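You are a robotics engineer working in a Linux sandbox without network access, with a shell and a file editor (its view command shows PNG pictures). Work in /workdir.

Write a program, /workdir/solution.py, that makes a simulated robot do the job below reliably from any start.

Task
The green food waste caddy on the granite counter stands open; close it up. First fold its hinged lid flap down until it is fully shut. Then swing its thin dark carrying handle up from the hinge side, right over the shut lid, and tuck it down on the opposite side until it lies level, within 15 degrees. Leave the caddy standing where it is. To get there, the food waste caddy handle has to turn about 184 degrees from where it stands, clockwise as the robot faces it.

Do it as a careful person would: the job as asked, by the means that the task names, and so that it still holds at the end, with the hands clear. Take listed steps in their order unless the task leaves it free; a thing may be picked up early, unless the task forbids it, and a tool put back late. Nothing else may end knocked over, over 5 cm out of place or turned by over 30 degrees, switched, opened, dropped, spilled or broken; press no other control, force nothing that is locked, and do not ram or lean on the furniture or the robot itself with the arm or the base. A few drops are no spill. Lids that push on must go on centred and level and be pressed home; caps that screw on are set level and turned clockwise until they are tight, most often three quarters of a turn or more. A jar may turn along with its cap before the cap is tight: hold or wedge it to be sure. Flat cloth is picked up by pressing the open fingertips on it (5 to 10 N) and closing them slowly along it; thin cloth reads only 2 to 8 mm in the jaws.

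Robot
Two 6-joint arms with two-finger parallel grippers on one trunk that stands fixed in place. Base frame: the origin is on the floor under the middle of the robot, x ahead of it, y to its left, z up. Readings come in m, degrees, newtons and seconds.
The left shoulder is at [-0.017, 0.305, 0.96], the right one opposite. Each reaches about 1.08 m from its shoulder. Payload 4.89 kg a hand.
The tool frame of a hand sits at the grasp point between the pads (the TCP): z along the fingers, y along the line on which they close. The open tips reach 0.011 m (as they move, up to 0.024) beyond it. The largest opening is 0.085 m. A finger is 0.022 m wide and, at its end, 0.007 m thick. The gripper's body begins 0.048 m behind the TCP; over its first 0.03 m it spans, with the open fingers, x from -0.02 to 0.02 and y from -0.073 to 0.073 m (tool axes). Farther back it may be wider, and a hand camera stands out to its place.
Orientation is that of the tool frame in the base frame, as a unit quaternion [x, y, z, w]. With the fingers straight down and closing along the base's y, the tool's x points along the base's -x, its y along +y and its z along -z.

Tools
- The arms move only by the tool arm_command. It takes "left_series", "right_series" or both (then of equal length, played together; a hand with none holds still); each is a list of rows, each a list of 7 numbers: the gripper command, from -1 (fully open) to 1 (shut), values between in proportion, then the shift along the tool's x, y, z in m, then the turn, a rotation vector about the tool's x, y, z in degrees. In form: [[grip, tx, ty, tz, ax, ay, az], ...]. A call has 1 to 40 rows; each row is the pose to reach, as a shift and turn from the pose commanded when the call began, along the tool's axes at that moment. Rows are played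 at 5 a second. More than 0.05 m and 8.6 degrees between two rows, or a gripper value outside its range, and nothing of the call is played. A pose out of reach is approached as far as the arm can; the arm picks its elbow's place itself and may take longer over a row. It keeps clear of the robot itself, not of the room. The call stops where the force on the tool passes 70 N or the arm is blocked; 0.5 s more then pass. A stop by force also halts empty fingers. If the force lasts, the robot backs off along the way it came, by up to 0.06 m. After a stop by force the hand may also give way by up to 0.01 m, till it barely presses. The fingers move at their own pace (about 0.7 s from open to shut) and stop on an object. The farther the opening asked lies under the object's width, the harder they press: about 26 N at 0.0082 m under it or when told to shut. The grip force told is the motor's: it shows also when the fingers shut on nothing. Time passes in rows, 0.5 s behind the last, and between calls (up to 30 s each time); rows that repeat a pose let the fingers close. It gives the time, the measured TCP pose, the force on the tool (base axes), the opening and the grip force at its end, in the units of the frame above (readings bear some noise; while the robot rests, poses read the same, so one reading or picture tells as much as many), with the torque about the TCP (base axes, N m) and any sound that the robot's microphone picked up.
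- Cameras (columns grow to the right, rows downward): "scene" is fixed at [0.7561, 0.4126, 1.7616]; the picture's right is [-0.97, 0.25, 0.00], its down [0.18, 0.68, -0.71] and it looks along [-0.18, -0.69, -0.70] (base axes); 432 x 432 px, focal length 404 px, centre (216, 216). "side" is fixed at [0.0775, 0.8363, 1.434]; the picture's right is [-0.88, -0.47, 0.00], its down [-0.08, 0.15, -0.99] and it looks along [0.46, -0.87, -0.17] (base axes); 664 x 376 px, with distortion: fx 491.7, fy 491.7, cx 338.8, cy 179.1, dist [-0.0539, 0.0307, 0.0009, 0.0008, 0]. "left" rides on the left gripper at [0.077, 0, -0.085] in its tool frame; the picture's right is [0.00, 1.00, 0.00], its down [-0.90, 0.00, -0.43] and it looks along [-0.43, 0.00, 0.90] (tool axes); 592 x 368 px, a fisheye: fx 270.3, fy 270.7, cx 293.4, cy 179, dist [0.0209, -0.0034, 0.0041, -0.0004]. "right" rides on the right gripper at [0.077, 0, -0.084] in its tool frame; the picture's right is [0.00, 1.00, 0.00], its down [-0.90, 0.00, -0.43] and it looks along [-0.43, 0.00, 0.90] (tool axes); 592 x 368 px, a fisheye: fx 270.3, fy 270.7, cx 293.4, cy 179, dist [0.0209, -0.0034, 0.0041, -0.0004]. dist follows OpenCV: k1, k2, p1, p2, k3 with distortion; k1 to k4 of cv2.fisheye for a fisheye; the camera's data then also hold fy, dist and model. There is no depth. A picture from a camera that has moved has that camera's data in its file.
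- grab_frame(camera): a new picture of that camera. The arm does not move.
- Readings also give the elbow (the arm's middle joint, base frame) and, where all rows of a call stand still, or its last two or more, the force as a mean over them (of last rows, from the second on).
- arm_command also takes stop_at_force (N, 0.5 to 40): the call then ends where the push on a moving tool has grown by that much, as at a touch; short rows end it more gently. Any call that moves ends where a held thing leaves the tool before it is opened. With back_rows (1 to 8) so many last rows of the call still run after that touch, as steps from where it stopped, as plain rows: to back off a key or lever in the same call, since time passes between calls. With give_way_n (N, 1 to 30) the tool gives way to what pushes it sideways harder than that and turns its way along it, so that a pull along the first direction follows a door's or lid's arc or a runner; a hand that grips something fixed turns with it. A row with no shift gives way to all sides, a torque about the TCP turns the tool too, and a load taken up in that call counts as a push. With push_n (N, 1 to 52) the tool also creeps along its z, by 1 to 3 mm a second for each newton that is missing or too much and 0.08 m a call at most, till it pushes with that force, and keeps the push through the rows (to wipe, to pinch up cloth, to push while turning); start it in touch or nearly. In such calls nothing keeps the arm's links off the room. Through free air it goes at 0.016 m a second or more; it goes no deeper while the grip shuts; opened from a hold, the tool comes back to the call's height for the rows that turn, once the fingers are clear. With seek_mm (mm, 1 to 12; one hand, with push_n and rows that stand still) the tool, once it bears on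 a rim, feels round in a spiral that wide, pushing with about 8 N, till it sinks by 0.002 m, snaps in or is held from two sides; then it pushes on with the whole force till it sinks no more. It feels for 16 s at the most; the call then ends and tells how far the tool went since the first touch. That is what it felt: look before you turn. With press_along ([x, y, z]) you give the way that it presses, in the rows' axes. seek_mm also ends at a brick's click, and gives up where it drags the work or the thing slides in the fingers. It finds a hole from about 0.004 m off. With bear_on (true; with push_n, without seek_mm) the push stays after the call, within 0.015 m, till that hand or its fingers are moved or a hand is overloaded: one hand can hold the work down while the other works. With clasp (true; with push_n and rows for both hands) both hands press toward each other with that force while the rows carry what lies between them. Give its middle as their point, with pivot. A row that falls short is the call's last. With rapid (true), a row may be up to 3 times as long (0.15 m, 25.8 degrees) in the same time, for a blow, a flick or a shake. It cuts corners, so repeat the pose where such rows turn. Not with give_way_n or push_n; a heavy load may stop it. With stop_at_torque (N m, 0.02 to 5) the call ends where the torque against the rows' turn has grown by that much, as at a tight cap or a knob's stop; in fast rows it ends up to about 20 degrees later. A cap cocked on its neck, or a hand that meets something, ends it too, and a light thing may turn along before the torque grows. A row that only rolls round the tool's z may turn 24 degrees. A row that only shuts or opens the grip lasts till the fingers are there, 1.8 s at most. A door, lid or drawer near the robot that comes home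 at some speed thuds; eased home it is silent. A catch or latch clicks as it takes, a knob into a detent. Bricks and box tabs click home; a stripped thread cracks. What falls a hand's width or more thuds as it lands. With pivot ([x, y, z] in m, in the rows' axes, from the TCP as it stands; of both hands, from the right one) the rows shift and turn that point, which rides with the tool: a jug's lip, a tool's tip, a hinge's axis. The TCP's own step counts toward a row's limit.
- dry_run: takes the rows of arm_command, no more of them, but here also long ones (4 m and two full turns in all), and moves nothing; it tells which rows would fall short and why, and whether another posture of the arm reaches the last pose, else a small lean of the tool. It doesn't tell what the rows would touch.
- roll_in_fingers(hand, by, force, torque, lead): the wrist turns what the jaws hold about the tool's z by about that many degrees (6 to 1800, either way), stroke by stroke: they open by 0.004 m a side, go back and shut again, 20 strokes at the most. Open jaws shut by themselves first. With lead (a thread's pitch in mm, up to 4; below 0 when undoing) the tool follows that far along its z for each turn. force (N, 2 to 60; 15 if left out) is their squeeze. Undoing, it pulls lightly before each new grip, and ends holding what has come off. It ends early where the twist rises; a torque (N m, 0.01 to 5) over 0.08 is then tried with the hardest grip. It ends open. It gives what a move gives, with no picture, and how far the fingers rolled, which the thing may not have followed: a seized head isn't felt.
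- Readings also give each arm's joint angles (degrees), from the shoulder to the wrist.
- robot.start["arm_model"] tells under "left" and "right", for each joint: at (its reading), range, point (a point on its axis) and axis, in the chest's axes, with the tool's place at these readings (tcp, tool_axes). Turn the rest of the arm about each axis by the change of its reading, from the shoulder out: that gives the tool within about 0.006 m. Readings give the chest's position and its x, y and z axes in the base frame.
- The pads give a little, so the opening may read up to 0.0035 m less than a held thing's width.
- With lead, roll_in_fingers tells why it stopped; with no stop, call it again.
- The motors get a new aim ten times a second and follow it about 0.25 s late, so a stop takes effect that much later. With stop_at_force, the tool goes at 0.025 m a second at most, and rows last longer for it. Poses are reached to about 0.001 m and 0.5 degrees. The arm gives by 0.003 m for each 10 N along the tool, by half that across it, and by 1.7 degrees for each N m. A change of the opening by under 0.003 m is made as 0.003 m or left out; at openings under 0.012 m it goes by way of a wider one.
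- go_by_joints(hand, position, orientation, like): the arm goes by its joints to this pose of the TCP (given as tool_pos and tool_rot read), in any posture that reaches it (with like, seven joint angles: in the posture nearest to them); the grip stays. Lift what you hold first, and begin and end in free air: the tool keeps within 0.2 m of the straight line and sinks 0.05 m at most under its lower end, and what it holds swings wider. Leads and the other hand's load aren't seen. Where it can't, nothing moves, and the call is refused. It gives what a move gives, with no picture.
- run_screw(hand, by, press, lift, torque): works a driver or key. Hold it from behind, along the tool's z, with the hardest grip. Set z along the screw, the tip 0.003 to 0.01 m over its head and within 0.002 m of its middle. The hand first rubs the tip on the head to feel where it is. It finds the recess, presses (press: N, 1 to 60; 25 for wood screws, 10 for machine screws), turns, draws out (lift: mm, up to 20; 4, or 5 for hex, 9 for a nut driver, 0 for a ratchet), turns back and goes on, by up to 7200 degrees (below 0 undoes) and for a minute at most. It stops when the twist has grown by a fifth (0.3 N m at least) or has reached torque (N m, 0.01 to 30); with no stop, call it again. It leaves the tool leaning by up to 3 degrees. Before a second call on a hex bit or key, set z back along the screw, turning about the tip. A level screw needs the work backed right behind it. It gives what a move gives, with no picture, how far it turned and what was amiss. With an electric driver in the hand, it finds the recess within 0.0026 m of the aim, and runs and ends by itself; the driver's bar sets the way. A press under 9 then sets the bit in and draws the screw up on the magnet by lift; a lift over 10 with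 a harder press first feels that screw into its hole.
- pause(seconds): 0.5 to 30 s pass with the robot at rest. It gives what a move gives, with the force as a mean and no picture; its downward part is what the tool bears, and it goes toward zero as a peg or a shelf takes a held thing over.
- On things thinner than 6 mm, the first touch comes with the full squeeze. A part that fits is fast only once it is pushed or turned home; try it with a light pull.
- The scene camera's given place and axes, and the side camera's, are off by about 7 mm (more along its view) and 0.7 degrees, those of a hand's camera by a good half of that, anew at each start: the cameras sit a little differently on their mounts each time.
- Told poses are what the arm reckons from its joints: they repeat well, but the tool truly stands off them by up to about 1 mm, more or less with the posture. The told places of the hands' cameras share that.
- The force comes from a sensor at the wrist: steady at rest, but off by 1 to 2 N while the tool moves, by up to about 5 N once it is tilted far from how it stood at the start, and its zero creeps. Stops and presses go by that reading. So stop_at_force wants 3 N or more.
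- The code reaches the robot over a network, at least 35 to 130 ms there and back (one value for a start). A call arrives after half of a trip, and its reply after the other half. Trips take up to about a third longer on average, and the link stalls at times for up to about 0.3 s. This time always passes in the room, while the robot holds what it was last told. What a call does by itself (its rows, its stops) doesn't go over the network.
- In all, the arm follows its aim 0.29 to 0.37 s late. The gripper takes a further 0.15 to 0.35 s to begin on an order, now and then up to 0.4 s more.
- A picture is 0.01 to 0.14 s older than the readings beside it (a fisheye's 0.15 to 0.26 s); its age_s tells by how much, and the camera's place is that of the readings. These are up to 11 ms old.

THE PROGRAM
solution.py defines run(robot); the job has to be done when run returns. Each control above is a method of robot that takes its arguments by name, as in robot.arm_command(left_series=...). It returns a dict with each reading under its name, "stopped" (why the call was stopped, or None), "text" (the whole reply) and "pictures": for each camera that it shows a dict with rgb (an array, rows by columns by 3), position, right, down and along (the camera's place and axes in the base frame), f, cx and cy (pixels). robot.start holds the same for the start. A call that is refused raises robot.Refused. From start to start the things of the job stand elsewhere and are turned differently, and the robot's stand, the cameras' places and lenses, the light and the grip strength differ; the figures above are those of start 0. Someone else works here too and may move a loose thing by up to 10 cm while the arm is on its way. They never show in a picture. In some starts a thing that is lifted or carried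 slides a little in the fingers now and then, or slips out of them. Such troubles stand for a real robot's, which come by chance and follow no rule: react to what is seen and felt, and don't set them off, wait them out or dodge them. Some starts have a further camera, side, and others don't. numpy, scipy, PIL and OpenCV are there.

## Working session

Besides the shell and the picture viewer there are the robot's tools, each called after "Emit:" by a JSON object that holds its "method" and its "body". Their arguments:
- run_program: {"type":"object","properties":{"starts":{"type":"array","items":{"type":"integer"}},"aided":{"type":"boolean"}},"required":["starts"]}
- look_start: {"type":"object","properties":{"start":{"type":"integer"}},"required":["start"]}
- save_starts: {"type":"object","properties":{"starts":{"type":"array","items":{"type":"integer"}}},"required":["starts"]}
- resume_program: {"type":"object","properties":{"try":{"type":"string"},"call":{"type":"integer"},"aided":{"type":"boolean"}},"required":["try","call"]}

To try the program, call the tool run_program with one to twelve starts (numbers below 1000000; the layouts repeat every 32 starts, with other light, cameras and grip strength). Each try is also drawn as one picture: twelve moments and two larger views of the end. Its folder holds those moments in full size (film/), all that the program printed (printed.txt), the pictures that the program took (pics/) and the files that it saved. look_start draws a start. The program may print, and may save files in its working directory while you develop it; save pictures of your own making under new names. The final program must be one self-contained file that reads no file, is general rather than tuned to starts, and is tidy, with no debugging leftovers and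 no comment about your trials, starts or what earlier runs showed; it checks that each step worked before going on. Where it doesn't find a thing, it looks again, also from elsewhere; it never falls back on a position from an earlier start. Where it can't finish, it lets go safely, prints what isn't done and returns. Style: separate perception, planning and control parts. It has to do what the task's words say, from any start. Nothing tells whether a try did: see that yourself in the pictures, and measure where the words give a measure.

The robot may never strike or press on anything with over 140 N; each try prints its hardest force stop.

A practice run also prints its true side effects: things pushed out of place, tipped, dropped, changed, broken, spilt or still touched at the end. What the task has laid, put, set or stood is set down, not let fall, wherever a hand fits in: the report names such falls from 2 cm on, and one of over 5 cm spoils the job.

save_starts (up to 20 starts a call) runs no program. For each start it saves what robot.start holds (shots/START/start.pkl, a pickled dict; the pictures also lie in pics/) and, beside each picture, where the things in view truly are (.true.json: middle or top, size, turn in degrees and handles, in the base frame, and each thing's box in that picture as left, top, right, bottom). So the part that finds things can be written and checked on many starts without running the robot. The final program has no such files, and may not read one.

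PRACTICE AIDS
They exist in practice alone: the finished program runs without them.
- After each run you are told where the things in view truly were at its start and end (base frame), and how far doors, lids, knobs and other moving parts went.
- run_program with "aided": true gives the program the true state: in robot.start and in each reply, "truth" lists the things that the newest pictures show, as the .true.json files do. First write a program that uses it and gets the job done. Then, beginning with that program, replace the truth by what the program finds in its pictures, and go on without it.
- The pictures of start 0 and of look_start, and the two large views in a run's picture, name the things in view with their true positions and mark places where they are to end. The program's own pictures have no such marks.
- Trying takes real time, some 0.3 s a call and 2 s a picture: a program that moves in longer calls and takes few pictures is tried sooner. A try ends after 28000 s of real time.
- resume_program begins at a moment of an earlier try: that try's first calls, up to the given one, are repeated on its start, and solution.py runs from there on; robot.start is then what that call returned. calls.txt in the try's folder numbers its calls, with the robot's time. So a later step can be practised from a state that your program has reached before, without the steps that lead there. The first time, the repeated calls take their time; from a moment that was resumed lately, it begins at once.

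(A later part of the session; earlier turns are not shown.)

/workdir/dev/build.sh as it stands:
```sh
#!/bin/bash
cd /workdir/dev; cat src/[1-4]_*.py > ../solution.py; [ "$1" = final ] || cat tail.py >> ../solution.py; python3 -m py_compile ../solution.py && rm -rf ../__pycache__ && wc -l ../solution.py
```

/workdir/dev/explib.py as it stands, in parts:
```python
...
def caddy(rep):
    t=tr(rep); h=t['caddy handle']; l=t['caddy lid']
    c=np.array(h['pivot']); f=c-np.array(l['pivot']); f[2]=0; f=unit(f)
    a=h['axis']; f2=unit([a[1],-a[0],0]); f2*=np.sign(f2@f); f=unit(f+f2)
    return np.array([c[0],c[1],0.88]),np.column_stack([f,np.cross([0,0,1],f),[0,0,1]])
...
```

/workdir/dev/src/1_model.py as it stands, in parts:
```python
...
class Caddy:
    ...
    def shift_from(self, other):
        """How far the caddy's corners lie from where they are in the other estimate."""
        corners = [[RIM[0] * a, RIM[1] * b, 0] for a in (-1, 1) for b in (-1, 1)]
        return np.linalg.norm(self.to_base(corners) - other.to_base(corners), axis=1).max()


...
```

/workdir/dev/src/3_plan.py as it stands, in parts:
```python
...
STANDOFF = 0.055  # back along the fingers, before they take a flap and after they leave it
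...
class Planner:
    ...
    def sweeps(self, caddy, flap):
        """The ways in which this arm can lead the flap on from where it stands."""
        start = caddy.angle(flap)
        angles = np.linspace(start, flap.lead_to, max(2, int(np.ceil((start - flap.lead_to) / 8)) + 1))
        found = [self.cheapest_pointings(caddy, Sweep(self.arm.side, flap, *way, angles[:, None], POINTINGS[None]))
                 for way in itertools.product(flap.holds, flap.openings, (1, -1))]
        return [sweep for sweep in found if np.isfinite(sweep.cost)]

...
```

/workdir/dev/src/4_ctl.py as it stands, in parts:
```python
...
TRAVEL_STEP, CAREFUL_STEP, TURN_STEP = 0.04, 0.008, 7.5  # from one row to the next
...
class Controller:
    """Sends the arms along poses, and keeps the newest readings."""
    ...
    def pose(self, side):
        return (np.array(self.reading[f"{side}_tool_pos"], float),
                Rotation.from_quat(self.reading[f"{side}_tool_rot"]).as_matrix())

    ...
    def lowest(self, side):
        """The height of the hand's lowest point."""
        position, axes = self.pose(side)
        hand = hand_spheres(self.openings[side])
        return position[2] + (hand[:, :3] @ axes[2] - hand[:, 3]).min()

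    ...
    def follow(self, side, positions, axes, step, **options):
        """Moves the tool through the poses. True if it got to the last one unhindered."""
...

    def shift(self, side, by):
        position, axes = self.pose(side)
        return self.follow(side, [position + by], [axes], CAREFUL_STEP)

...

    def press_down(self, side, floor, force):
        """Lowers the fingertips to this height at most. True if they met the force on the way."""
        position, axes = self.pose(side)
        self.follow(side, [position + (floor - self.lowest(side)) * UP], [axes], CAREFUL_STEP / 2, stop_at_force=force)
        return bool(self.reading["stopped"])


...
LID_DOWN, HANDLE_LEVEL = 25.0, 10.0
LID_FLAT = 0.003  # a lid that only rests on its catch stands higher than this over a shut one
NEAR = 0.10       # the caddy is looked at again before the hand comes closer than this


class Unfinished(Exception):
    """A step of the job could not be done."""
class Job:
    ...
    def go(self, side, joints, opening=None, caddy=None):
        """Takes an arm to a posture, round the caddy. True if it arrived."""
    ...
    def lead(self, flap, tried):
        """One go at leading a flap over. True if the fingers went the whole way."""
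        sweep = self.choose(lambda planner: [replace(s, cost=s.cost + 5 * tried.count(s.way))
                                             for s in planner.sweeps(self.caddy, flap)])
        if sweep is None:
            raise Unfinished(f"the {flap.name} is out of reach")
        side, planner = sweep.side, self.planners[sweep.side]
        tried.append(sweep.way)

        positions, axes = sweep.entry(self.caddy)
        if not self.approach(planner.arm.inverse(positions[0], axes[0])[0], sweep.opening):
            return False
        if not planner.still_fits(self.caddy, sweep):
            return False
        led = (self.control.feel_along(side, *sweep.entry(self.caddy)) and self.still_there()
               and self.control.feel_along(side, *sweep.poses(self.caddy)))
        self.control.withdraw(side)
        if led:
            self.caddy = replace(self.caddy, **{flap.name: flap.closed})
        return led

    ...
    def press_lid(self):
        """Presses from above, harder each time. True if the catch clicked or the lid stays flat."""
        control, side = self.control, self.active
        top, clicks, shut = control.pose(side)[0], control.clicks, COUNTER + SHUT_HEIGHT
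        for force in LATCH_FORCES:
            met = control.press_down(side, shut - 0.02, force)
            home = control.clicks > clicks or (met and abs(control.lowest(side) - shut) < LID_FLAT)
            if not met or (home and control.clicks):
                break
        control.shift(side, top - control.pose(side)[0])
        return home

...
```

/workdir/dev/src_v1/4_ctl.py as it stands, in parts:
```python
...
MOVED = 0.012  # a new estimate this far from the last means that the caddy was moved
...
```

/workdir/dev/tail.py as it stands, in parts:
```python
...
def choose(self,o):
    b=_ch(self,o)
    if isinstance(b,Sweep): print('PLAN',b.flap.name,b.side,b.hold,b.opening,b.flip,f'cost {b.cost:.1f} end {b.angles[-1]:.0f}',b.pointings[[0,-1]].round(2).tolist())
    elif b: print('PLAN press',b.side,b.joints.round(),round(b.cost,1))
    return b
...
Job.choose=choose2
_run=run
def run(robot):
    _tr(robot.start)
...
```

Emit:
{"method": "run_program", "body": {"starts": [33,38,46,51,41], "aided": true}}

```text
start 33: the program ran to its end; ended at 140 s after 105 calls; force stops 0; side effects: none; picture: runs/011_start33/film.png
truly, at the start (base frame, m): food waste caddy lid middle [0.911, -0.171, 1.103], turned to 108.0 degrees (shut 0.0, open 108.0); food waste caddy handle middle [0.911, -0.142, 1.003], turned to -94.0 degrees (shut -94.0, open 94.0)
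truly, at the end (base frame, m): food waste caddy lid middle [0.913, -0.066, 1.036], turned to -0.0 degrees (shut 0.0, open 108.0); food waste caddy handle middle [0.913, 0.008, 1.003], turned to 94.0 degrees (shut -94.0, open 94.0)
truly, parts that move: food waste caddy lid turns from 0 (shut) to 108 (open) degrees: 108 at the start, -0 to 108 on the way, -0 at the end; food waste caddy handle turns from -94 (shut) to 94 (open) degrees: -94 at the start, -94 to 94 on the way, 94 at the end; tub drawer slides from 0 (shut) to 380 (open) mm: 0 at the start, 0 to 0 on the way, 0 at the end; utensil drawer slides from 0 (shut) to 380 (open) mm: 0 at the start, 0 to 0 on the way, 0 at the end
  see* 0.916 -0.067 89.6 lid 108.0 ERR 3.5 0.1 0.2 lid 0.0 {'scene': 0.93, 'right': 0.98} 0.3s
PLAN lid right (0.12, 0.054, 0.032) 0.04 -1 cost 5.3 end 20 [[0.9, 0.0, -0.44], [0.9, 0.0, -0.44]]
FAKE shift 0.05375271727654407 0.07218480023791657
PLAN lid right (0.12, 0.054, 0.032) 0.04 -1 cost 6.0 end 20 [[0.89, 0.22, -0.41], [0.89, 0.22, -0.41]]
  seec None 0.3s
PLAN lid right (0.085, 0.074, 0.012) 0.04 -1 cost 6.9 end 28 [[0.83, -0.12, -0.55], [0.83, -0.12, -0.55]]
PLAN press right [ 14.  50.  35. 113.  81. -17.] 0.8
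FAKE shift -0.02492071494853288 -0.065413744476631
PLAN press right [ 12.  47.  36. 100.  86. -14.] 0.4
  seec None 0.2s
PLAN press right [ 14.  50.  35. 112.  81. -17.] 0.8
   ! 83.6 heard: click | stopped in row 13 (right hand): the force on  [0.0, 0.6, 0.3] [1.1, -1.5, 1.6]
  move t=83.6 False 12.0 err 19.5mm 0.7d low=1.0414 TRUE 0.912 -0.067 89.7 lid -0.0 han 184
PLAN handle right (0.099, 0.085, 0.004) 0.046 -1 cost 11.0 end -2 [[0.9, -0.11, -0.43], [0.89, 0.22, -0.41]]
FAKE shift 0.008941894448190234 0.07949869510675898
PLAN handle right (0.099, 0.085, 0.004) 0.046 -1 cost 11.4 end -2 [[0.9, -0.11, -0.43], [0.78, 0.45, -0.43]]
  seec None 0.2s
  handle 184.0
PLAN handle right (0.099, 0.085, 0.004) 0.046 -1 cost 16.0 end -2 [[0.9, -0.11, -0.43], [0.8, 0.34, -0.49]]
  handle -4.0
The lid is shut and the handle lies level at the front.

start 38: the program ran to its end; ended at 159 s after 104 calls; force stops 0; side effects: none; picture: runs/011_start38/film.png
truly, at the start (base frame, m): food waste caddy lid middle [0.723, -0.148, 1.103], turned to 108.0 degrees (shut 0.0, open 108.0); food waste caddy handle middle [0.742, -0.171, 1.003], turned to -94.0 degrees (shut -94.0, open 94.0)
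truly, at the end (base frame, m): food waste caddy lid middle [0.79, -0.229, 1.036], turned to -0.0 degrees (shut 0.0, open 108.0); food waste caddy handle middle [0.838, -0.286, 1.003], turned to 94.0 degrees (shut -94.0, open 94.0)
truly, parts that move: food waste caddy lid turns from 0 (shut) to 108 (open) degrees: 108 at the start, -0 to 108 on the way, -0 at the end; food waste caddy handle turns from -94 (shut) to 94 (open) degrees: -94 at the start, -94 to 94 on the way, 94 at the end; kitchen scale tare button slides from 0 (shut) to 2 (open) mm: -0 at the start, -0 to -0 on the way, -0 at the end; tub drawer slides from 0 (shut) to 380 (open) mm: 0 at the start, 0 to 0 on the way, 0 at the end; utensil drawer slides from 0 (shut) to 380 (open) mm: 0 at the start, 0 to 0 on the way, 0 at the end
  see* 0.792 -0.226 310.5 lid 107.8 ERR 1.6 2.0 0.6 lid -0.2 {'scene': 1.0, 'right': 0.95} 0.4s
PLAN lid right (0.12, -0.054, 0.032) 0.04 1 cost 5.0 end 20 [[0.47, 0.7, -0.53], [0.47, 0.7, -0.53]]
FAKE shift -0.06655372148639185 0.06058549460317858
PLAN lid right (0.131, 0.0, 0.027) 0.04 1 cost 5.1 end 12 [[0.14, 0.27, -0.95], [-0.12, 0.83, -0.55]]
  seec None 0.3s
PLAN lid right (0.12, -0.054, 0.032) 0.04 1 cost 5.0 end 20 [[0.47, 0.7, -0.53], [0.47, 0.7, -0.53]]
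PLAN press right [ 2. 34. 54. 96. 90.  2.] 0.0
FAKE shift 0.06903756382119183 0.011567833921476638
PLAN press right [  3.  42.  44. 102.  91.   3.] 0.2
  seec None 0.3s
PLAN press right [ 2. 34. 54. 96. 90.  2.] 0.0
   ! 93.9 heard: click | stopped in row 12 (right hand): the force on  [-0.2, -0.3, -1.0] [0.3, -0.1, 0.4]
  move t=93.9 False 12.0 err 19.3mm 0.2d low=1.0410 TRUE 0.790 -0.228 -50.1 lid -0.0 han 184
PLAN handle right (0.099, -0.085, 0.004) 0.046 1 cost 10.5 end -2 [[0.57, 0.68, -0.46], [0.8, 0.34, -0.49]]
FAKE shift 0.07237270236978371 0.034090936503632485
PLAN handle right (0.099, -0.085, 0.004) 0.046 1 cost 11.3 end -2 [[0.57, 0.68, -0.46], [0.78, 0.45, -0.43]]
  seec None 0.2s
  handle 184.0
PLAN handle right (0.099, 0.085, 0.004) 0.046 -1 cost 15.2 end 14 [[0.87, -0.33, -0.37], [0.12, 0.83, -0.55]]
  handle -4.0
The lid is shut and the handle lies level at the front.

start 46: the program ran to its end; ended at 171 s after 106 calls; force stops 0; side effects: none; picture: runs/011_start46/film.png
truly, at the start (base frame, m): food waste caddy lid middle [0.879, -0.199, 1.103], turned to 108.0 degrees (shut 0.0, open 108.0); food waste caddy handle middle [0.858, -0.178, 1.003], turned to -94.0 degrees (shut -94.0, open 94.0)
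truly, at the end (base frame, m): food waste caddy lid middle [0.807, -0.122, 1.036], turned to -0.0 degrees (shut 0.0, open 108.0); food waste caddy handle middle [0.756, -0.069, 1.003], turned to 94.0 degrees (shut -94.0, open 94.0)
truly, parts that move: food waste caddy lid turns from 0 (shut) to 108 (open) degrees: 108 at the start, -0 to 108 on the way, -0 at the end; food waste caddy handle turns from -94 (shut) to 94 (open) degrees: -94 at the start, -94 to 94 on the way, 94 at the end; tub drawer slides from 0 (shut) to 380 (open) mm: 0 at the start, 0 to 0 on the way, 0 at the end
  see* 0.807 -0.124 133.5 lid 107.9 ERR 0.0 -1.0 0.1 lid -0.1 {'scene': 0.96, 'right': 0.99} 0.3s
PLAN lid right (0.12, 0.054, 0.032) 0.04 -1 cost 5.1 end 20 [[0.78, 0.45, -0.43], [0.78, 0.45, -0.43]]
FAKE shift 0.004939762247495382 -0.08986433524451298
PLAN lid right (0.12, 0.054, 0.032) 0.04 1 cost 5.1 end 20 [[0.68, 0.57, -0.46], [0.68, 0.57, -0.46]]
  seec None 0.2s
PLAN lid right (0.12, 0.054, 0.032) 0.04 -1 cost 5.1 end 20 [[0.78, 0.45, -0.43], [0.78, 0.45, -0.43]]
PLAN press right [16. 36. 50. 94. 92. 15.] 0.1
FAKE shift -0.02046332663961132 -0.06694215609644326
PLAN press right [10. 33. 53. 86. 90. 10.] 0.0
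  seec None 0.3s
PLAN press right [16. 36. 50. 94. 92. 15.] 0.1
   ! 107.0 heard: click | stopped in row 13 (right hand): the force on  [0.8, -0.4, -0.2] [0.6, 0.6, 1.5]
  move t=107.0 False 12.0 err 18.6mm 0.0d low=1.0404 TRUE 0.807 -0.123 133.7 lid -0.0 han 184
PLAN handle right (0.099, 0.085, 0.004) 0.046 -1 cost 10.1 end -2 [[0.78, 0.45, -0.43], [0.57, 0.68, -0.46]]
FAKE shift 0.07082721397300133 -0.037195507266640226
PLAN handle right (0.099, 0.085, 0.004) 0.046 -1 cost 12.0 end -2 [[0.68, 0.57, -0.46], [0.34, 0.8, -0.49]]
  seec None 0.2s
  handle 184.0
PLAN handle right (0.099, 0.085, 0.004) 0.046 -1 cost 15.4 end -2 [[0.78, 0.45, -0.43], [0.45, 0.78, -0.43]]
  handle -4.0
The lid is shut and the handle lies level at the front.

start 51: the program ran to its end; ended at 176 s after 104 calls; force stops 0; side effects: none; picture: runs/011_start51/film.png
truly, at the start (base frame, m): food waste caddy lid middle [0.733, -0.029, 1.103], turned to 108.0 degrees (shut 0.0, open 108.0); food waste caddy handle middle [0.705, -0.019, 1.003], turned to -94.0 degrees (shut -94.0, open 94.0)
truly, at the end (base frame, m): food waste caddy lid middle [0.632, 0.006, 1.036], turned to -0.0 degrees (shut 0.0, open 108.0); food waste caddy handle middle [0.562, 0.028, 1.003], turned to 94.0 degrees (shut -94.0, open 94.0)
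truly, parts that move: food waste caddy lid turns from 0 (shut) to 108 (open) degrees: 108 at the start, -0 to 108 on the way, -0 at the end; food waste caddy handle turns from -94 (shut) to 94 (open) degrees: -94 at the start, -94 to 94 on the way, 94 at the end; tub drawer slides from 0 (shut) to 380 (open) mm: 0 at the start, 0 to 0 on the way, 0 at the end; utensil drawer slides from 0 (shut) to 380 (open) mm: 0 at the start, 0 to 0 on the way, 0 at the end
  see* 0.634 0.007 160.8 lid 108.0 ERR 0.3 2.3 -0.4 lid 0.0 {'scene': 1.0, 'right': 0.98} 0.3s
PLAN lid right (0.12, 0.054, 0.032) 0.04 1 cost 5.1 end 20 [[0.47, 0.7, -0.53], [0.47, 0.7, -0.53]]
FAKE shift -0.08880865665069806 -0.01459529046982008
PLAN lid right (0.131, 0.0, 0.027) 0.04 1 cost 5.0 end 12 [[0.14, 0.14, -0.98], [0.74, 0.0, -0.67]]
  seec None 0.4s
PLAN lid right (0.12, 0.054, 0.032) 0.04 1 cost 5.1 end 20 [[0.47, 0.7, -0.53], [0.47, 0.7, -0.53]]
PLAN press right [29. 26. 64. 90. 90. -1.] 0.0
FAKE shift 0.06376755869903085 -0.02887383690411885
PLAN press right [24. 30. 58. 88. 90. -6.] 0.0
  seec None 0.2s
PLAN press right [29. 26. 64. 90. 90. -1.] 0.0
   ! 109.5 heard: click | stopped in row 13 (right hand): the force on  [0.6, 0.3, 0.9] [-0.6, 0.2, 1.5]
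  move t=109.5 False 12.0 err 18.4mm 0.0d low=1.0402 TRUE 0.634 0.005 161.4 lid -0.0 han 184
PLAN handle right (0.099, 0.085, 0.004) 0.06 -1 cost 12.4 end -2 [[0.45, 0.78, -0.43], [0.23, 0.82, -0.53]]
FAKE shift 0.03958225973269449 -0.06952154136994887
PLAN handle right (0.099, 0.085, 0.004) 0.046 -1 cost 14.3 end 14 [[0.45, 0.78, -0.43], [0.87, 0.33, -0.37]]
  seec None 0.2s
  handle 184.0
PLAN handle right (0.099, -0.085, 0.004) 0.06 1 cost 15.1 end -2 [[-0.33, 0.87, -0.37], [0.8, 0.34, -0.49]]
  handle -4.0
The lid is shut and the handle lies level at the front.

start 41: the program ran to its end; ended at 157 s after 106 calls; force stops 0; side effects: none; picture: runs/011_start41/film.png
truly, at the start (base frame, m): food waste caddy lid middle [0.968, -0.098, 1.103], turned to 108.0 degrees (shut 0.0, open 108.0); food waste caddy handle middle [0.941, -0.111, 1.003], turned to -94.0 degrees (shut -94.0, open 94.0)
truly, at the end (base frame, m): food waste caddy lid middle [0.873, -0.145, 1.036], turned to -0.0 degrees (shut 0.0, open 108.0); food waste caddy handle middle [0.806, -0.177, 1.003], turned to 94.0 degrees (shut -94.0, open 94.0)
truly, parts that move: food waste caddy lid turns from 0 (shut) to 108 (open) degrees: 108 at the start, -0 to 108 on the way, -0 at the end; food waste caddy handle turns from -94 (shut) to 94 (open) degrees: -94 at the start, -94 to 94 on the way, 94 at the end; tub drawer slides from 0 (shut) to 380 (open) mm: 0 at the start, 0 to 0 on the way, 0 at the end; utensil drawer slides from 0 (shut) to 380 (open) mm: 0 at the start, 0 to 0 on the way, 0 at the end
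  see* 0.874 -0.143 205.8 lid 108.0 ERR -0.3 1.1 -0.2 lid 0.0 {'scene': 0.97, 'left': 1.0} 0.3s
PLAN lid left (0.12, -0.054, 0.032) 0.04 1 cost 6.3 end 20 [[0.59, -0.59, -0.55], [0.59, -0.59, -0.55]]
FAKE shift -0.04914345751338912 0.075398412341572
PLAN lid left (0.12, -0.054, 0.032) 0.04 1 cost 5.1 end 20 [[0.68, -0.57, -0.46], [0.68, -0.57, -0.46]]
  seec None 0.2s
PLAN lid left (0.12, -0.054, 0.032) 0.04 -1 cost 6.6 end 20 [[0.47, -0.7, -0.53], [0.59, -0.59, -0.55]]
PLAN press left [ 26.  52.  35. 119.  80. -16.] 1.0
FAKE shift -0.019831648149021386 0.0671320022917045
PLAN press left [ 27.  49.  37. 110.  94.   8.] 0.6
  seec None 0.2s
PLAN press left [ 26.  52.  34. 119.  80. -16.] 1.1
   ! 97.4 heard: click | stopped in row 12 (left hand): the force on t [1.5, -0.1, 3.1] [-0.1, -0.3, 0.8]
  move t=97.4 False 12.0 err 19.8mm 0.4d low=1.0416 TRUE 0.874 -0.144 -154.3 lid -0.0 han 184
PLAN handle left (0.099, -0.085, 0.004) 0.046 1 cost 14.5 end -2 [[0.66, -0.66, -0.38], [0.22, -0.89, -0.41]]
FAKE shift -0.048365806970209826 0.06372400423796673
PLAN handle left (0.099, -0.085, 0.004) 0.046 1 cost 10.4 end -2 [[0.68, -0.57, -0.46], [0.33, -0.87, -0.37]]
  seec None 0.2s
  handle 184.0
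PLAN handle left (0.099, -0.085, 0.004) 0.046 1 cost 19.8 end -2 [[0.66, -0.66, -0.38], [0.22, -0.89, -0.41]]
  handle -4.0
The lid is shut and the handle lies level at the front.
```

```bash
cd /workdir/dev; python3 - <<'E'
p='src/4_ctl.py'; s=open(p).read()
old=s[s.index('        sweep = self.choose(lambda planner: [replace'):s.index('        positions, axes = sweep.entry')]
s=s.replace(old,'''        failed = [way for way, caddy in tried if caddy.shift_from(self.caddy) < 2 * MOVED]
        sweep = self.choose(lambda planner: [replace(option, cost=option.cost + 5 * failed.count(option.way))
                                             for option in planner.sweeps(self.caddy, flap)])
        if sweep is None:
            raise Unfinished(f"the {flap.name} is out of reach")
        side, planner = sweep.side, self.planners[sweep.side]
        tried.append((sweep.way, self.caddy))

''')
open(p,'w').write(s)
s=open('tail.py').read()
s=s.replace("_run=run\n","""_fa=Controller.feel_along; _cut=[0]
def feel(self,side,P,A,**kw):
    if CUT and len(P)>3:
        _cut[0]+=1
        if _cut[0] in CUT: k=CUT[_cut[0]]; P,A=P[:k],A[:k]; print('CUT sweep')
    return _fa(self,side,P,A,**kw)
Controller.feel_along=feel
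_note2=Controller.note
def note2(self,r):
    _note2(self,r)
    if DEAF: self.clicks=0
Controller.note=note2
_run=run
""")
import re
s=re.sub(r"VERBOSE=.*","VERBOSE=False; DROP=('side',); FAKE={}; BLIND=0; CUT={1:2,3:6}; DEAF=True",s,1)
open('tail.py','w').write(s)
E
./build.sh
```

```text
1251 ../solution.py<stdin>:29: DeprecationWarning: 'count' is passed as positional argument
```

Emit:
{"method": "run_program", "body": {"starts": [35,44,50], "aided": true}}

```text
start 35: the program ran to its end; ended at 208 s after 174 calls; force stops 0; side effects: none; picture: runs/012_start35/film.png
truly, at the start (base frame, m): food waste caddy lid middle [0.834, 0.123, 1.103], turned to 108.0 degrees (shut 0.0, open 108.0); food waste caddy handle middle [0.84, 0.095, 1.003], turned to -94.0 degrees (shut -94.0, open 94.0)
truly, at the end (base frame, m): food waste caddy lid middle [0.859, 0.02, 1.036], turned to -0.0 degrees (shut 0.0, open 108.0); food waste caddy handle middle [0.841, 0.094, 1.003], turned to -94.0 degrees (shut -94.0, open 94.0)
truly, parts that move: food waste caddy lid turns from 0 (shut) to 108 (open) degrees: 108 at the start, -0 to 108 on the way, -0 at the end; food waste caddy handle turns from -94 (shut) to 94 (open) degrees: -94 at the start, -94 to -94 on the way, -94 at the end; tub drawer slides from 0 (shut) to 380 (open) mm: 0 at the start, 0 to 0 on the way, 0 at the end
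0.0, 0.2] [0.6, 0.1, 0.3]
  move t=126.3 False 12.0 err 18.9mm 0.3d low=1.0407 TRUE 0.858 0.021 -76.6 lid -0.0 han 184
   ! 128.1 stopped in row 5 (right hand): the force on the tool changed [-0.1, -0.2, 0.3] [-2.2, -0.7, 1.9]
  move t=128.1 False 24.0 err 19.3mm 0.3d low=1.0411 TRUE 0.858 0.021 -76.8 lid -0.0 han 184
  move t=129.8 False 40.0 err 18.8mm 0.9d low=1.0406 TRUE 0.858 0.021 -76.8 lid -0.0 han 184
  move t=131.3 False  err 20.4mm 1.3d low=1.0477 TRUE 0.858 0.021 -76.8 lid -0.0 han 184
PLAN press right [ 18.  44.  45. 115.  90.  -1.] 0.5
   ! 147.5 stopped in row 11 (right hand): the force on the tool change [-0.4, 0.2, 0.0] [0.1, 0.2, 0.3]
  move t=147.5 False 12.0 err 19.1mm 0.2d low=1.0409 TRUE 0.858 0.021 -76.8 lid -0.0 han 184
   ! 149.3 stopped in row 5 (right hand): the force on the tool changed [-0.1, 0.0, 0.0] [0.6, 0.3, 1.0]
  move t=149.3 False 24.0 err 19.1mm 0.7d low=1.0409 TRUE 0.858 0.021 -76.8 lid -0.0 han 184
  move t=151.0 False 40.0 err 18.6mm 0.9d low=1.0405 TRUE 0.858 0.021 -76.8 lid -0.0 han 184
  move t=152.4 False  err 19.9mm 1.5d low=1.0483 TRUE 0.858 0.021 -76.8 lid -0.0 han 184
PLAN press right [ 18.  44.  45. 115.  90.  -1.] 0.5
   ! 170.3 stopped in row 11 (right hand): the force on the tool change [-0.2, -0.4, -0.2] [0.6, -0.1, 0.9]
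  move t=170.3 False 12.0 err 19.2mm 0.2d low=1.0410 TRUE 0.858 0.021 -76.8 lid -0.0 han 184
   ! 172.1 stopped in row 5 (right hand): the force on the tool changed [-0.3, -0.4, -0.1] [0.6, 0.4, 2.1]
  move t=172.1 False 24.0 err 19.2mm 0.5d low=1.0410 TRUE 0.858 0.021 -76.8 lid -0.0 han 184
  move t=173.8 False 40.0 err 18.8mm 0.8d low=1.0407 TRUE 0.858 0.021 -76.8 lid -0.0 han 184
  move t=175.2 False  err 20.5mm 1.5d low=1.0481 TRUE 0.858 0.021 -76.8 lid -0.0 han 184
PLAN press right [ 17.  44.  45. 115.  90.  -1.] 0.5
   ! 191.5 stopped in row 11 (right hand): the force on the tool change [-0.2, 0.0, 0.0] [-0.4, 0.1, 0.5]
  move t=191.5 False 12.0 err 19.3mm 0.0d low=1.0411 TRUE 0.858 0.021 -76.8 lid -0.0 han 184
   ! 193.3 stopped in row 5 (right hand): the force on the tool changed [-0.3, 0.2, -0.1] [0.3, 0.0, 1.6]
  move t=193.3 False 24.0 err 19.3mm 0.5d low=1.0411 TRUE 0.859 0.021 -76.6 lid -0.0 han 184
  move t=195.0 False 40.0 err 18.8mm 1.1d low=1.0407 TRUE 0.859 0.021 -76.6 lid -0.0 han 184
  move t=196.5 False  err 20.5mm 1.4d low=1.0465 TRUE 0.859 0.021 -76.6 lid -0.0 han 184
Not done: press the lid home, swing the handle over. Reason: the lid is down but not pressed home

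start 44: the program ran to its end; ended at 213 s after 174 calls; force stops 0; side effects: none; picture: runs/012_start44/film.png
truly, at the start (base frame, m): food waste caddy lid middle [0.883, -0.09, 1.103], turned to 108.0 degrees (shut 0.0, open 108.0); food waste caddy handle middle [0.911, -0.099, 1.003], turned to -94.0 degrees (shut -94.0, open 94.0)
truly, at the end (base frame, m): food waste caddy lid middle [0.982, -0.124, 1.036], turned to -0.0 degrees (shut 0.0, open 108.0); food waste caddy handle middle [0.91, -0.1, 1.003], turned to -94.0 degrees (shut -94.0, open 94.0)
truly, parts that move: food waste caddy lid turns from 0 (shut) to 108 (open) degrees: 108 at the start, -0 to 108 on the way, -0 at the end; food waste caddy handle turns from -94 (shut) to 94 (open) degrees: -94 at the start, -94 to -94 on the way, -94 at the end; tub drawer slides from 0 (shut) to 380 (open) mm: 0 at the start, 0 to 0 on the way, 0 at the end
4, 1.1, 4.1]
  move t=125.2 False 12.0 err 19.8mm 0.7d low=1.0417 TRUE 0.981 -0.123 -18.6 lid -0.0 han 184
   ! 127.1 stopped in row 5 (right hand): the force on the tool changed [0.0, 0.3, 0.6] [-2.5, -0.2, 4.9]
  move t=127.1 False 24.0 err 19.8mm 0.3d low=1.0416 TRUE 0.982 -0.123 -18.5 lid -0.0 han 184
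  move t=128.8 False 40.0 err 19.1mm 1.5d low=1.0411 TRUE 0.982 -0.123 -18.5 lid -0.0 han 184
  move t=130.4 False  err 21.2mm 2.0d low=1.0473 TRUE 0.982 -0.123 -18.5 lid -0.0 han 184
PLAN press right [  6.  55.  35. 132.  79. -12.] 1.6
   ! 147.7 stopped in row 11 (right hand): the force on the tool change [-0.5, 0.3, 0.2] [-1.7, 1.4, 3.6]
  move t=147.7 False 12.0 err 19.7mm 0.5d low=1.0416 TRUE 0.982 -0.123 -18.5 lid -0.0 han 184
   ! 149.6 stopped in row 5 (right hand): the force on the tool changed [-0.5, 0.6, 0.1] [-3.5, 1.3, 5.5]
  move t=149.6 False 24.0 err 19.7mm 0.5d low=1.0415 TRUE 0.982 -0.123 -18.6 lid -0.0 han 184
  move t=151.3 False 40.0 err 19.3mm 1.4d low=1.0412 TRUE 0.982 -0.123 -18.5 lid -0.0 han 184
  move t=152.9 False  err 21.5mm 2.1d low=1.0469 TRUE 0.982 -0.123 -18.5 lid -0.0 han 184
PLAN press right [  6.  55.  34. 132.  79. -12.] 1.6
   ! 172.0 stopped in row 11 (right hand): the force on the tool change [-0.6, 0.3, 0.3] [-2.6, 0.6, 4.2]
  move t=172.0 False 12.0 err 19.7mm 0.5d low=1.0416 TRUE 0.982 -0.123 -18.5 lid -0.0 han 184
   ! 173.9 stopped in row 5 (right hand): the force on the tool changed [-0.4, 0.3, 0.2] [-3.6, 0.6, 5.7]
  move t=173.9 False 24.0 err 19.7mm 0.4d low=1.0415 TRUE 0.982 -0.123 -18.6 lid -0.0 han 184
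  move t=175.7 False 40.0 err 19.1mm 1.4d low=1.0411 TRUE 0.982 -0.123 -18.5 lid -0.0 han 184
  move t=177.2 False  err 20.3mm 1.9d low=1.0488 TRUE 0.982 -0.123 -18.5 lid -0.0 han 184
PLAN press right [  6.  55.  35. 132.  79. -12.] 1.6
   ! 196.4 stopped in row 11 (right hand): the force on the tool change [-0.1, 0.2, 0.0] [-2.0, 0.4, 3.8]
  move t=196.4 False 12.0 err 19.6mm 0.4d low=1.0415 TRUE 0.982 -0.123 -18.5 lid -0.0 han 184
   ! 198.3 stopped in row 5 (right hand): the force on the tool changed [-0.2, 0.5, 0.0] [-1.6, 0.7, 5.7]
  move t=198.3 False 24.0 err 19.6mm 0.2d low=1.0414 TRUE 0.982 -0.123 -18.1 lid -0.0 han 184
  move t=200.0 False 40.0 err 18.9mm 1.5d low=1.0409 TRUE 0.982 -0.123 -18.1 lid -0.0 han 184
  move t=201.6 False  err 20.9mm 2.0d low=1.0475 TRUE 0.982 -0.123 -18.1 lid -0.0 han 184
Not done: press the lid home, swing the handle over. Reason: the lid is down but not pressed home

start 50: the program ran to its end; ended at 227 s after 174 calls; force stops 0; side effects: none; picture: runs/012_start50/film.png
truly, at the start (base frame, m): food waste caddy lid middle [0.921, 0.045, 1.103], turned to 108.0 degrees (shut 0.0, open 108.0); food waste caddy handle middle [0.893, 0.037, 1.003], turned to -94.0 degrees (shut -94.0, open 94.0)
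truly, at the end (base frame, m): food waste caddy lid middle [0.821, 0.016, 1.036], turned to -0.0 degrees (shut 0.0, open 108.0); food waste caddy handle middle [0.894, 0.036, 1.003], turned to -94.0 degrees (shut -94.0, open 94.0)
truly, parts that move: food waste caddy lid turns from 0 (shut) to 108 (open) degrees: 108 at the start, -0 to 108 on the way, -0 at the end; food waste caddy handle turns from -94 (shut) to 94 (open) degrees: -94 at the start, -94 to -94 on the way, -94 at the end; utensil drawer slides from 0 (shut) to 380 (open) mm: 0 at the start, 0 to 0 on the way, 0 at the end
 0.4, -0.3]
  move t=137.5 False 12.0 err 18.6mm 0.4d low=1.0404 TRUE 0.821 0.017 -164.4 lid -0.0 han 184
   ! 139.3 stopped in row 5 (left hand): the force on the tool changed  [0.5, 0.0, 2.3] [-0.8, -0.5, -0.3]
  move t=139.3 False 24.0 err 18.6mm 0.0d low=1.0404 TRUE 0.821 0.017 -164.4 lid -0.0 han 184
  move t=141.0 False 40.0 err 18.1mm 0.8d low=1.0398 TRUE 0.821 0.017 -164.4 lid -0.0 han 184
  move t=142.6 False  err 19.8mm 0.8d low=1.0471 TRUE 0.821 0.017 -164.4 lid -0.0 han 184
PLAN press left [ 19.  41.  44.  96.  85. -25.] 0.2
   ! 160.3 stopped in row 11 (left hand): the force on the tool changed [0.1, -0.2, 1.9] [-0.3, 0.2, 0.0]
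  move t=160.3 False 12.0 err 18.6mm 0.4d low=1.0404 TRUE 0.821 0.017 -164.4 lid -0.0 han 184
   ! 162.1 stopped in row 5 (left hand): the force on the tool changed  [-0.2, 0.1, 2.7] [-0.5, -0.2, 0.1]
  move t=162.1 False 24.0 err 18.6mm 0.6d low=1.0404 TRUE 0.821 0.017 -164.5 lid -0.0 han 184
  move t=163.9 False 40.0 err 18.2mm 0.2d low=1.0400 TRUE 0.821 0.017 -164.5 lid -0.0 han 184
  move t=165.4 False  err 19.6mm 0.9d low=1.0472 TRUE 0.821 0.017 -164.5 lid -0.0 han 184
PLAN press left [ 19.  41.  44.  95.  85. -25.] 0.2
   ! 183.3 stopped in row 11 (left hand): the force on the tool changed [-0.6, 0.1, 1.5] [-0.4, 0.1, 0.1]
  move t=183.3 False 12.0 err 18.7mm 0.0d low=1.0405 TRUE 0.821 0.017 -164.5 lid -0.0 han 184
   ! 185.2 stopped in row 5 (left hand): the force on the tool changed  [0.9, 0.5, 2.8] [-1.0, 0.0, 0.0]
  move t=185.2 False 24.0 err 18.6mm 0.1d low=1.0404 TRUE 0.822 0.017 -164.4 lid -0.0 han 184
  move t=186.9 False 40.0 err 18.2mm 0.6d low=1.0400 TRUE 0.821 0.017 -164.5 lid -0.0 han 184
  move t=188.7 False  err 19.2mm 1.0d low=1.0471 TRUE 0.821 0.017 -164.5 lid -0.0 han 184
PLAN press left [ 19.  41.  44.  95.  85. -25.] 0.2
   ! 209.1 stopped in row 11 (left hand): the force on the tool changed [-0.2, 0.5, 1.9] [-0.3, -0.2, -0.3]
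  move t=209.1 False 12.0 err 18.6mm 0.0d low=1.0404 TRUE 0.821 0.017 -164.5 lid -0.0 han 184
   ! 210.9 stopped in row 5 (left hand): the force on the tool changed  [1.0, -0.2, 2.5] [-0.5, 0.3, -0.3]
  move t=210.9 False 24.0 err 18.5mm 0.3d low=1.0403 TRUE 0.821 0.017 -164.5 lid -0.0 han 184
  move t=212.7 False 40.0 err 18.1mm 0.7d low=1.0398 TRUE 0.821 0.017 -164.4 lid -0.0 han 184
  move t=214.2 False  err 19.2mm 1.2d low=1.0475 TRUE 0.821 0.017 -164.5 lid -0.0 han 184
Not done: press the lid home, swing the handle over. Reason: the lid is down but not pressed home
```

```bash
cd /workdir/dev; head -14 ../runs/012_start35/printed.txt | cut -c1-170; python3 - <<'E'
p='src/4_ctl.py'; s=open(p).read()
old=s[s.index('    def shift(self'):s.index('    def press_down')]
s=s.replace(old,'''    def slide_to(self, side, goal):
        """Moves the tool straight to a place. A hand that bore on something needs a second go."""
        axes = self.pose(side)[1]
        return any(self.follow(side, [goal], [axes], CAREFUL_STEP) for _ in range(2))

    def withdraw(self, side):
        """Draws the fingers straight back from whatever lies between them."""
        position, axes = self.pose(side)
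        return self.slide_to(side, position - STANDOFF * axes[:, 2])

''')
s=s.replace('''            met = control.press_down(side, shut - 0.02, force)
            home = control.clicks > clicks or (met and abs(control.lowest(side) - shut) < LID_FLAT)
''','''            met = control.press_down(side, shut - PRESS_DEPTH, force)
            home = control.clicks > clicks or abs(control.lowest(side) - shut) < LID_FLAT
''')
s=s.replace("control.shift(side, top - control.pose(side)[0])","control.slide_to(side, top)")
s=s.replace('''LID_FLAT = 0.003  # a lid that only rests on its catch stands higher than this over a shut one
NEAR = 0.10       # the caddy is looked at again before the hand comes closer than this
''','''PRESS_DEPTH = 0.03  # a press aims this far under the lid's top, since the arm gives
LID_FLAT = 0.0035   # a lid that only rests on its catch stands higher than this over a shut one
NEAR = 0.10         # the caddy is looked at again before the hand comes closer than this
''')
open(p,'w').write(s)
E
grep -n "\.shift(" src/*.py; ./build.sh
```

```text
  see* 0.857 0.022 283.4 lid 107.7 ERR 0.3 0.2 0.5 lid -0.3 {'scene': 0.98, 'right': 0.98} 0.3s
PLAN lid right (0.12, -0.054, 0.032) 0.04 1 cost 5.1 end 20 [[0.7, 0.47, -0.53], [0.7, 0.47, -0.53]]
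CUT sweep
  seec None 0.2s
PLAN lid right (0.131, 0.0, 0.027) 0.04 1 cost 5.8 end 12 [[0.74, 0.12, -0.66], [0.47, 0.7, -0.53]]
PLAN press right [ 18.  44.  45. 114.  90.  -1.] 0.5
   ! 82.0 heard: click | stopped in row 13 (right hand): the force on  [0.0, 0.5, 0.1] [0.0, 0.6, 0.3]
  move t=82.0 False 12.0 err 19.3mm 0.4d low=1.0411 TRUE 0.857 0.021 -77.2 lid -0.0 han 184
   ! 83.8 stopped in row 5 (right hand): the force on the tool changed [0.1, -0.1, 0.2] [0.4, 0.7, 1.9]
  move t=83.8 False 24.0 err 19.3mm 0.4d low=1.0411 TRUE 0.857 0.021 -77.2 lid -0.0 han 184
  move t=85.5 False 40.0 err 18.8mm 0.8d low=1.0406 TRUE 0.857 0.021 -77.2 lid -0.0 han 184
  move t=87.2 False  err 20.2mm 1.3d low=1.0544 TRUE 0.857 0.021 -77.2 lid -0.0 han 184
PLAN press right [ 18.  44.  46. 115.  90.  -1.] 0.5
   ! 104.2 stopped in row 11 (right hand): the force on the tool change [-0.1, -0.2, -0.4] [0.4, 0.2, 1.2]
1253 ../solution.py
```

Emit:
{"method": "run_program", "body": {"starts": [35,44,50], "aided": true}}

```text
start 35: the program ran to its end; ended at 152 s after 103 calls; force stops 0; side effects: none; picture: runs/013_start35/film.png
truly, at the start (base frame, m): food waste caddy lid middle [0.834, 0.123, 1.103], turned to 108.0 degrees (shut 0.0, open 108.0); food waste caddy handle middle [0.84, 0.095, 1.003], turned to -94.0 degrees (shut -94.0, open 94.0)
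truly, at the end (base frame, m): food waste caddy lid middle [0.858, 0.021, 1.036], turned to -0.0 degrees (shut 0.0, open 108.0); food waste caddy handle middle [0.875, -0.052, 1.003], turned to 94.0 degrees (shut -94.0, open 94.0)
truly, parts that move: food waste caddy lid turns from 0 (shut) to 108 (open) degrees: 108 at the start, -0 to 108 on the way, -0 at the end; food waste caddy handle turns from -94 (shut) to 94 (open) degrees: -94 at the start, -94 to 94 on the way, 94 at the end; tub drawer slides from 0 (shut) to 380 (open) mm: 0 at the start, 0 to 0 on the way, 0 at the end; utensil drawer slides from 0 (shut) to 380 (open) mm: 0 at the start, 0 to 0 on the way, 0 at the end
  see* 0.858 0.022 283.5 lid 107.8 ERR 0.6 0.2 0.6 lid -0.2 {'scene': 0.98, 'right': 0.98} 0.3s
PLAN lid right (0.12, -0.054, 0.032) 0.04 1 cost 5.1 end 20 [[0.7, 0.47, -0.53], [0.7, 0.47, -0.53]]
CUT sweep
  seec None 0.2s
PLAN lid right (0.131, 0.0, 0.027) 0.04 1 cost 5.8 end 12 [[0.74, 0.12, -0.66], [0.47, 0.7, -0.53]]
PLAN press right [ 18.  44.  45. 114.  90.  -1.] 0.5
   ! 84.0 heard: click | stopped in row 13 (right hand): the force on  [-0.2, 0.2, 0.1] [0.6, 0.5, 0.5]
  move t=84.0 False 12.0 err 29.1mm 0.2d low=1.0409 TRUE 0.857 0.021 -77.3 lid -0.0 han 184
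   ! 85.8 stopped in row 6 (right hand): the force on the tool changed [-0.2, 0.5, 0.4] [-0.6, 0.1, 1.6]
  move t=85.8 False 24.0 err 29.1mm 0.6d low=1.0409 TRUE 0.857 0.021 -77.2 lid -0.0 han 184
   ! 88.2 stopped in row 8 (right hand): the force on the tool changed [-0.3, 0.1, 0.0] [-2.5, 0.0, 2.4]
  move t=88.2 False 40.0 err 29.0mm 1.1d low=1.0409 TRUE 0.858 0.021 -77.2 lid -0.0 han 184
PLAN handle right (0.099, -0.085, 0.004) 0.046 1 cost 10.0 end -2 [[0.78, 0.45, -0.43], [0.9, -0.11, -0.43]]
CUT sweep
  handle 184.0
PLAN handle right (0.099, -0.085, 0.004) 0.046 1 cost 15.1 end -2 [[0.78, 0.45, -0.43], [0.9, -0.11, -0.43]]
  handle -4.0
The lid is shut and the handle lies level at the front.

start 44: the program ran to its end; ended at 144 s after 103 calls; force stops 0; side effects: none; picture: runs/013_start44/film.png
truly, at the start (base frame, m): food waste caddy lid middle [0.883, -0.09, 1.103], turned to 108.0 degrees (shut 0.0, open 108.0); food waste caddy handle middle [0.911, -0.099, 1.003], turned to -94.0 degrees (shut -94.0, open 94.0)
truly, at the end (base frame, m): food waste caddy lid middle [0.982, -0.124, 1.036], turned to -0.0 degrees (shut 0.0, open 108.0); food waste caddy handle middle [1.053, -0.147, 1.003], turned to 94.0 degrees (shut -94.0, open 94.0)
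truly, parts that move: food waste caddy lid turns from 0 (shut) to 108 (open) degrees: 108 at the start, -0 to 108 on the way, -0 at the end; food waste caddy handle turns from -94 (shut) to 94 (open) degrees: -94 at the start, -94 to 94 on the way, 94 at the end; tub drawer slides from 0 (shut) to 380 (open) mm: 0 at the start, 0 to 0 on the way, 0 at the end
  see* 0.984 -0.120 -18.4 lid 108.0 ERR 2.2 3.1 0.2 lid 0.0 {'scene': 0.98, 'right': 0.99} 0.3s
PLAN lid right (0.12, -0.054, 0.032) 0.04 1 cost 7.6 end 20 [[0.54, 0.76, -0.36], [0.54, 0.76, -0.36]]
CUT sweep
  seec None 0.3s
PLAN lid right (0.085, -0.074, 0.012) 0.04 1 cost 8.5 end 28 [[0.36, 0.72, -0.59], [0.34, 0.8, -0.49]]
PLAN press right [  6.  55.  34. 131.  79. -12.] 1.6
   ! 78.1 heard: click | stopped in row 13 (right hand): the force on  [-0.6, 0.5, 0.3] [-1.7, 1.1, 4.3]
  move t=78.1 False 12.0 err 29.6mm 0.6d low=1.0415 TRUE 0.981 -0.123 -18.6 lid -0.0 han 184
   ! 80.1 stopped in row 7 (right hand): the force on the tool changed [-0.4, 0.0, 0.2] [-2.3, -0.2, 4.4]
  move t=80.1 False 24.0 err 29.7mm 0.3d low=1.0415 TRUE 0.981 -0.123 -18.6 lid -0.0 han 184
  move t=82.4 False 40.0 err 28.9mm 2.4d low=1.0410 TRUE 0.981 -0.123 -18.6 lid -0.0 han 184
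  move t=84.2 False  err 31.3mm 2.9d low=1.0429 TRUE 0.982 -0.123 -17.9 lid -0.0 han 184
PLAN handle right (0.099, -0.085, 0.004) 0.046 1 cost 25.3 end -2 [[0.34, 0.8, -0.49], [0.57, 0.68, -0.46]]
CUT sweep
  handle 184.0
PLAN handle right (0.099, -0.085, 0.004) 0.06 -1 cost 26.6 end 52 [[0.12, 0.83, -0.55], [0.47, 0.7, -0.53]]
  handle -4.0
The lid is shut and the handle lies level at the front.

start 50: the program ran to its end; ended at 165 s after 102 calls; force stops 0; side effects: none; picture: runs/013_start50/film.png
truly, at the start (base frame, m): food waste caddy lid middle [0.921, 0.045, 1.103], turned to 108.0 degrees (shut 0.0, open 108.0); food waste caddy handle middle [0.893, 0.037, 1.003], turned to -94.0 degrees (shut -94.0, open 94.0)
truly, at the end (base frame, m): food waste caddy lid middle [0.821, 0.017, 1.036], turned to -0.0 degrees (shut 0.0, open 108.0); food waste caddy handle middle [0.749, -0.003, 1.003], turned to 94.0 degrees (shut -94.0, open 94.0)
truly, parts that move: food waste caddy lid turns from 0 (shut) to 108 (open) degrees: 108 at the start, -0 to 108 on the way, -0 at the end; food waste caddy handle turns from -94 (shut) to 94 (open) degrees: -94 at the start, -94 to 94 on the way, 94 at the end; utensil drawer slides from 0 (shut) to 380 (open) mm: 0 at the start, 0 to 0 on the way, 0 at the end
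  see* 0.821 0.016 195.2 lid 108.0 ERR 0.2 -1.2 -0.4 lid 0.0 {'scene': 0.99, 'left': 1.0} 0.3s
PLAN lid left (0.12, -0.054, 0.032) 0.04 1 cost 5.2 end 20 [[0.47, -0.7, -0.53], [0.47, -0.7, -0.53]]
CUT sweep
  seec None 0.2s
PLAN lid left (0.12, -0.054, 0.032) 0.04 -1 cost 5.2 end 20 [[0.47, -0.7, -0.53], [0.47, -0.7, -0.53]]
PLAN press left [ 19.  41.  44.  95.  85. -25.] 0.2
   ! 96.0 heard: click | stopped in row 12 (left hand): the force on t [0.2, -0.2, 1.5] [-0.3, 0.0, -0.1]
  move t=96.0 False 12.0 err 28.7mm 0.3d low=1.0405 TRUE 0.821 0.017 -164.8 lid -0.0 han 184
   ! 97.8 stopped in row 6 (left hand): the force on the tool changed  [-1.4, 0.3, 2.5] [-0.5, 0.0, -0.2]
  move t=97.8 False 24.0 err 28.7mm 0.4d low=1.0405 TRUE 0.821 0.017 -164.9 lid -0.0 han 184
   ! 100.2 stopped in row 8 (left hand): the force on the tool changed  [-0.2, -0.6, 3.0] [-0.3, 0.0, 0.3]
  move t=100.2 False 40.0 err 28.6mm 0.4d low=1.0404 TRUE 0.822 0.017 -164.8 lid -0.0 han 184
PLAN handle left (0.099, -0.085, 0.004) 0.046 1 cost 14.3 end 14 [[0.45, -0.78, -0.43], [0.95, -0.11, -0.3]]
CUT sweep
  handle 184.0
PLAN handle left (0.099, -0.085, 0.004) 0.046 1 cost 19.4 end 21 [[0.45, -0.78, -0.43], [0.45, -0.78, -0.43]]
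  handle -4.0
The lid is shut and the handle lies level at the front.
```

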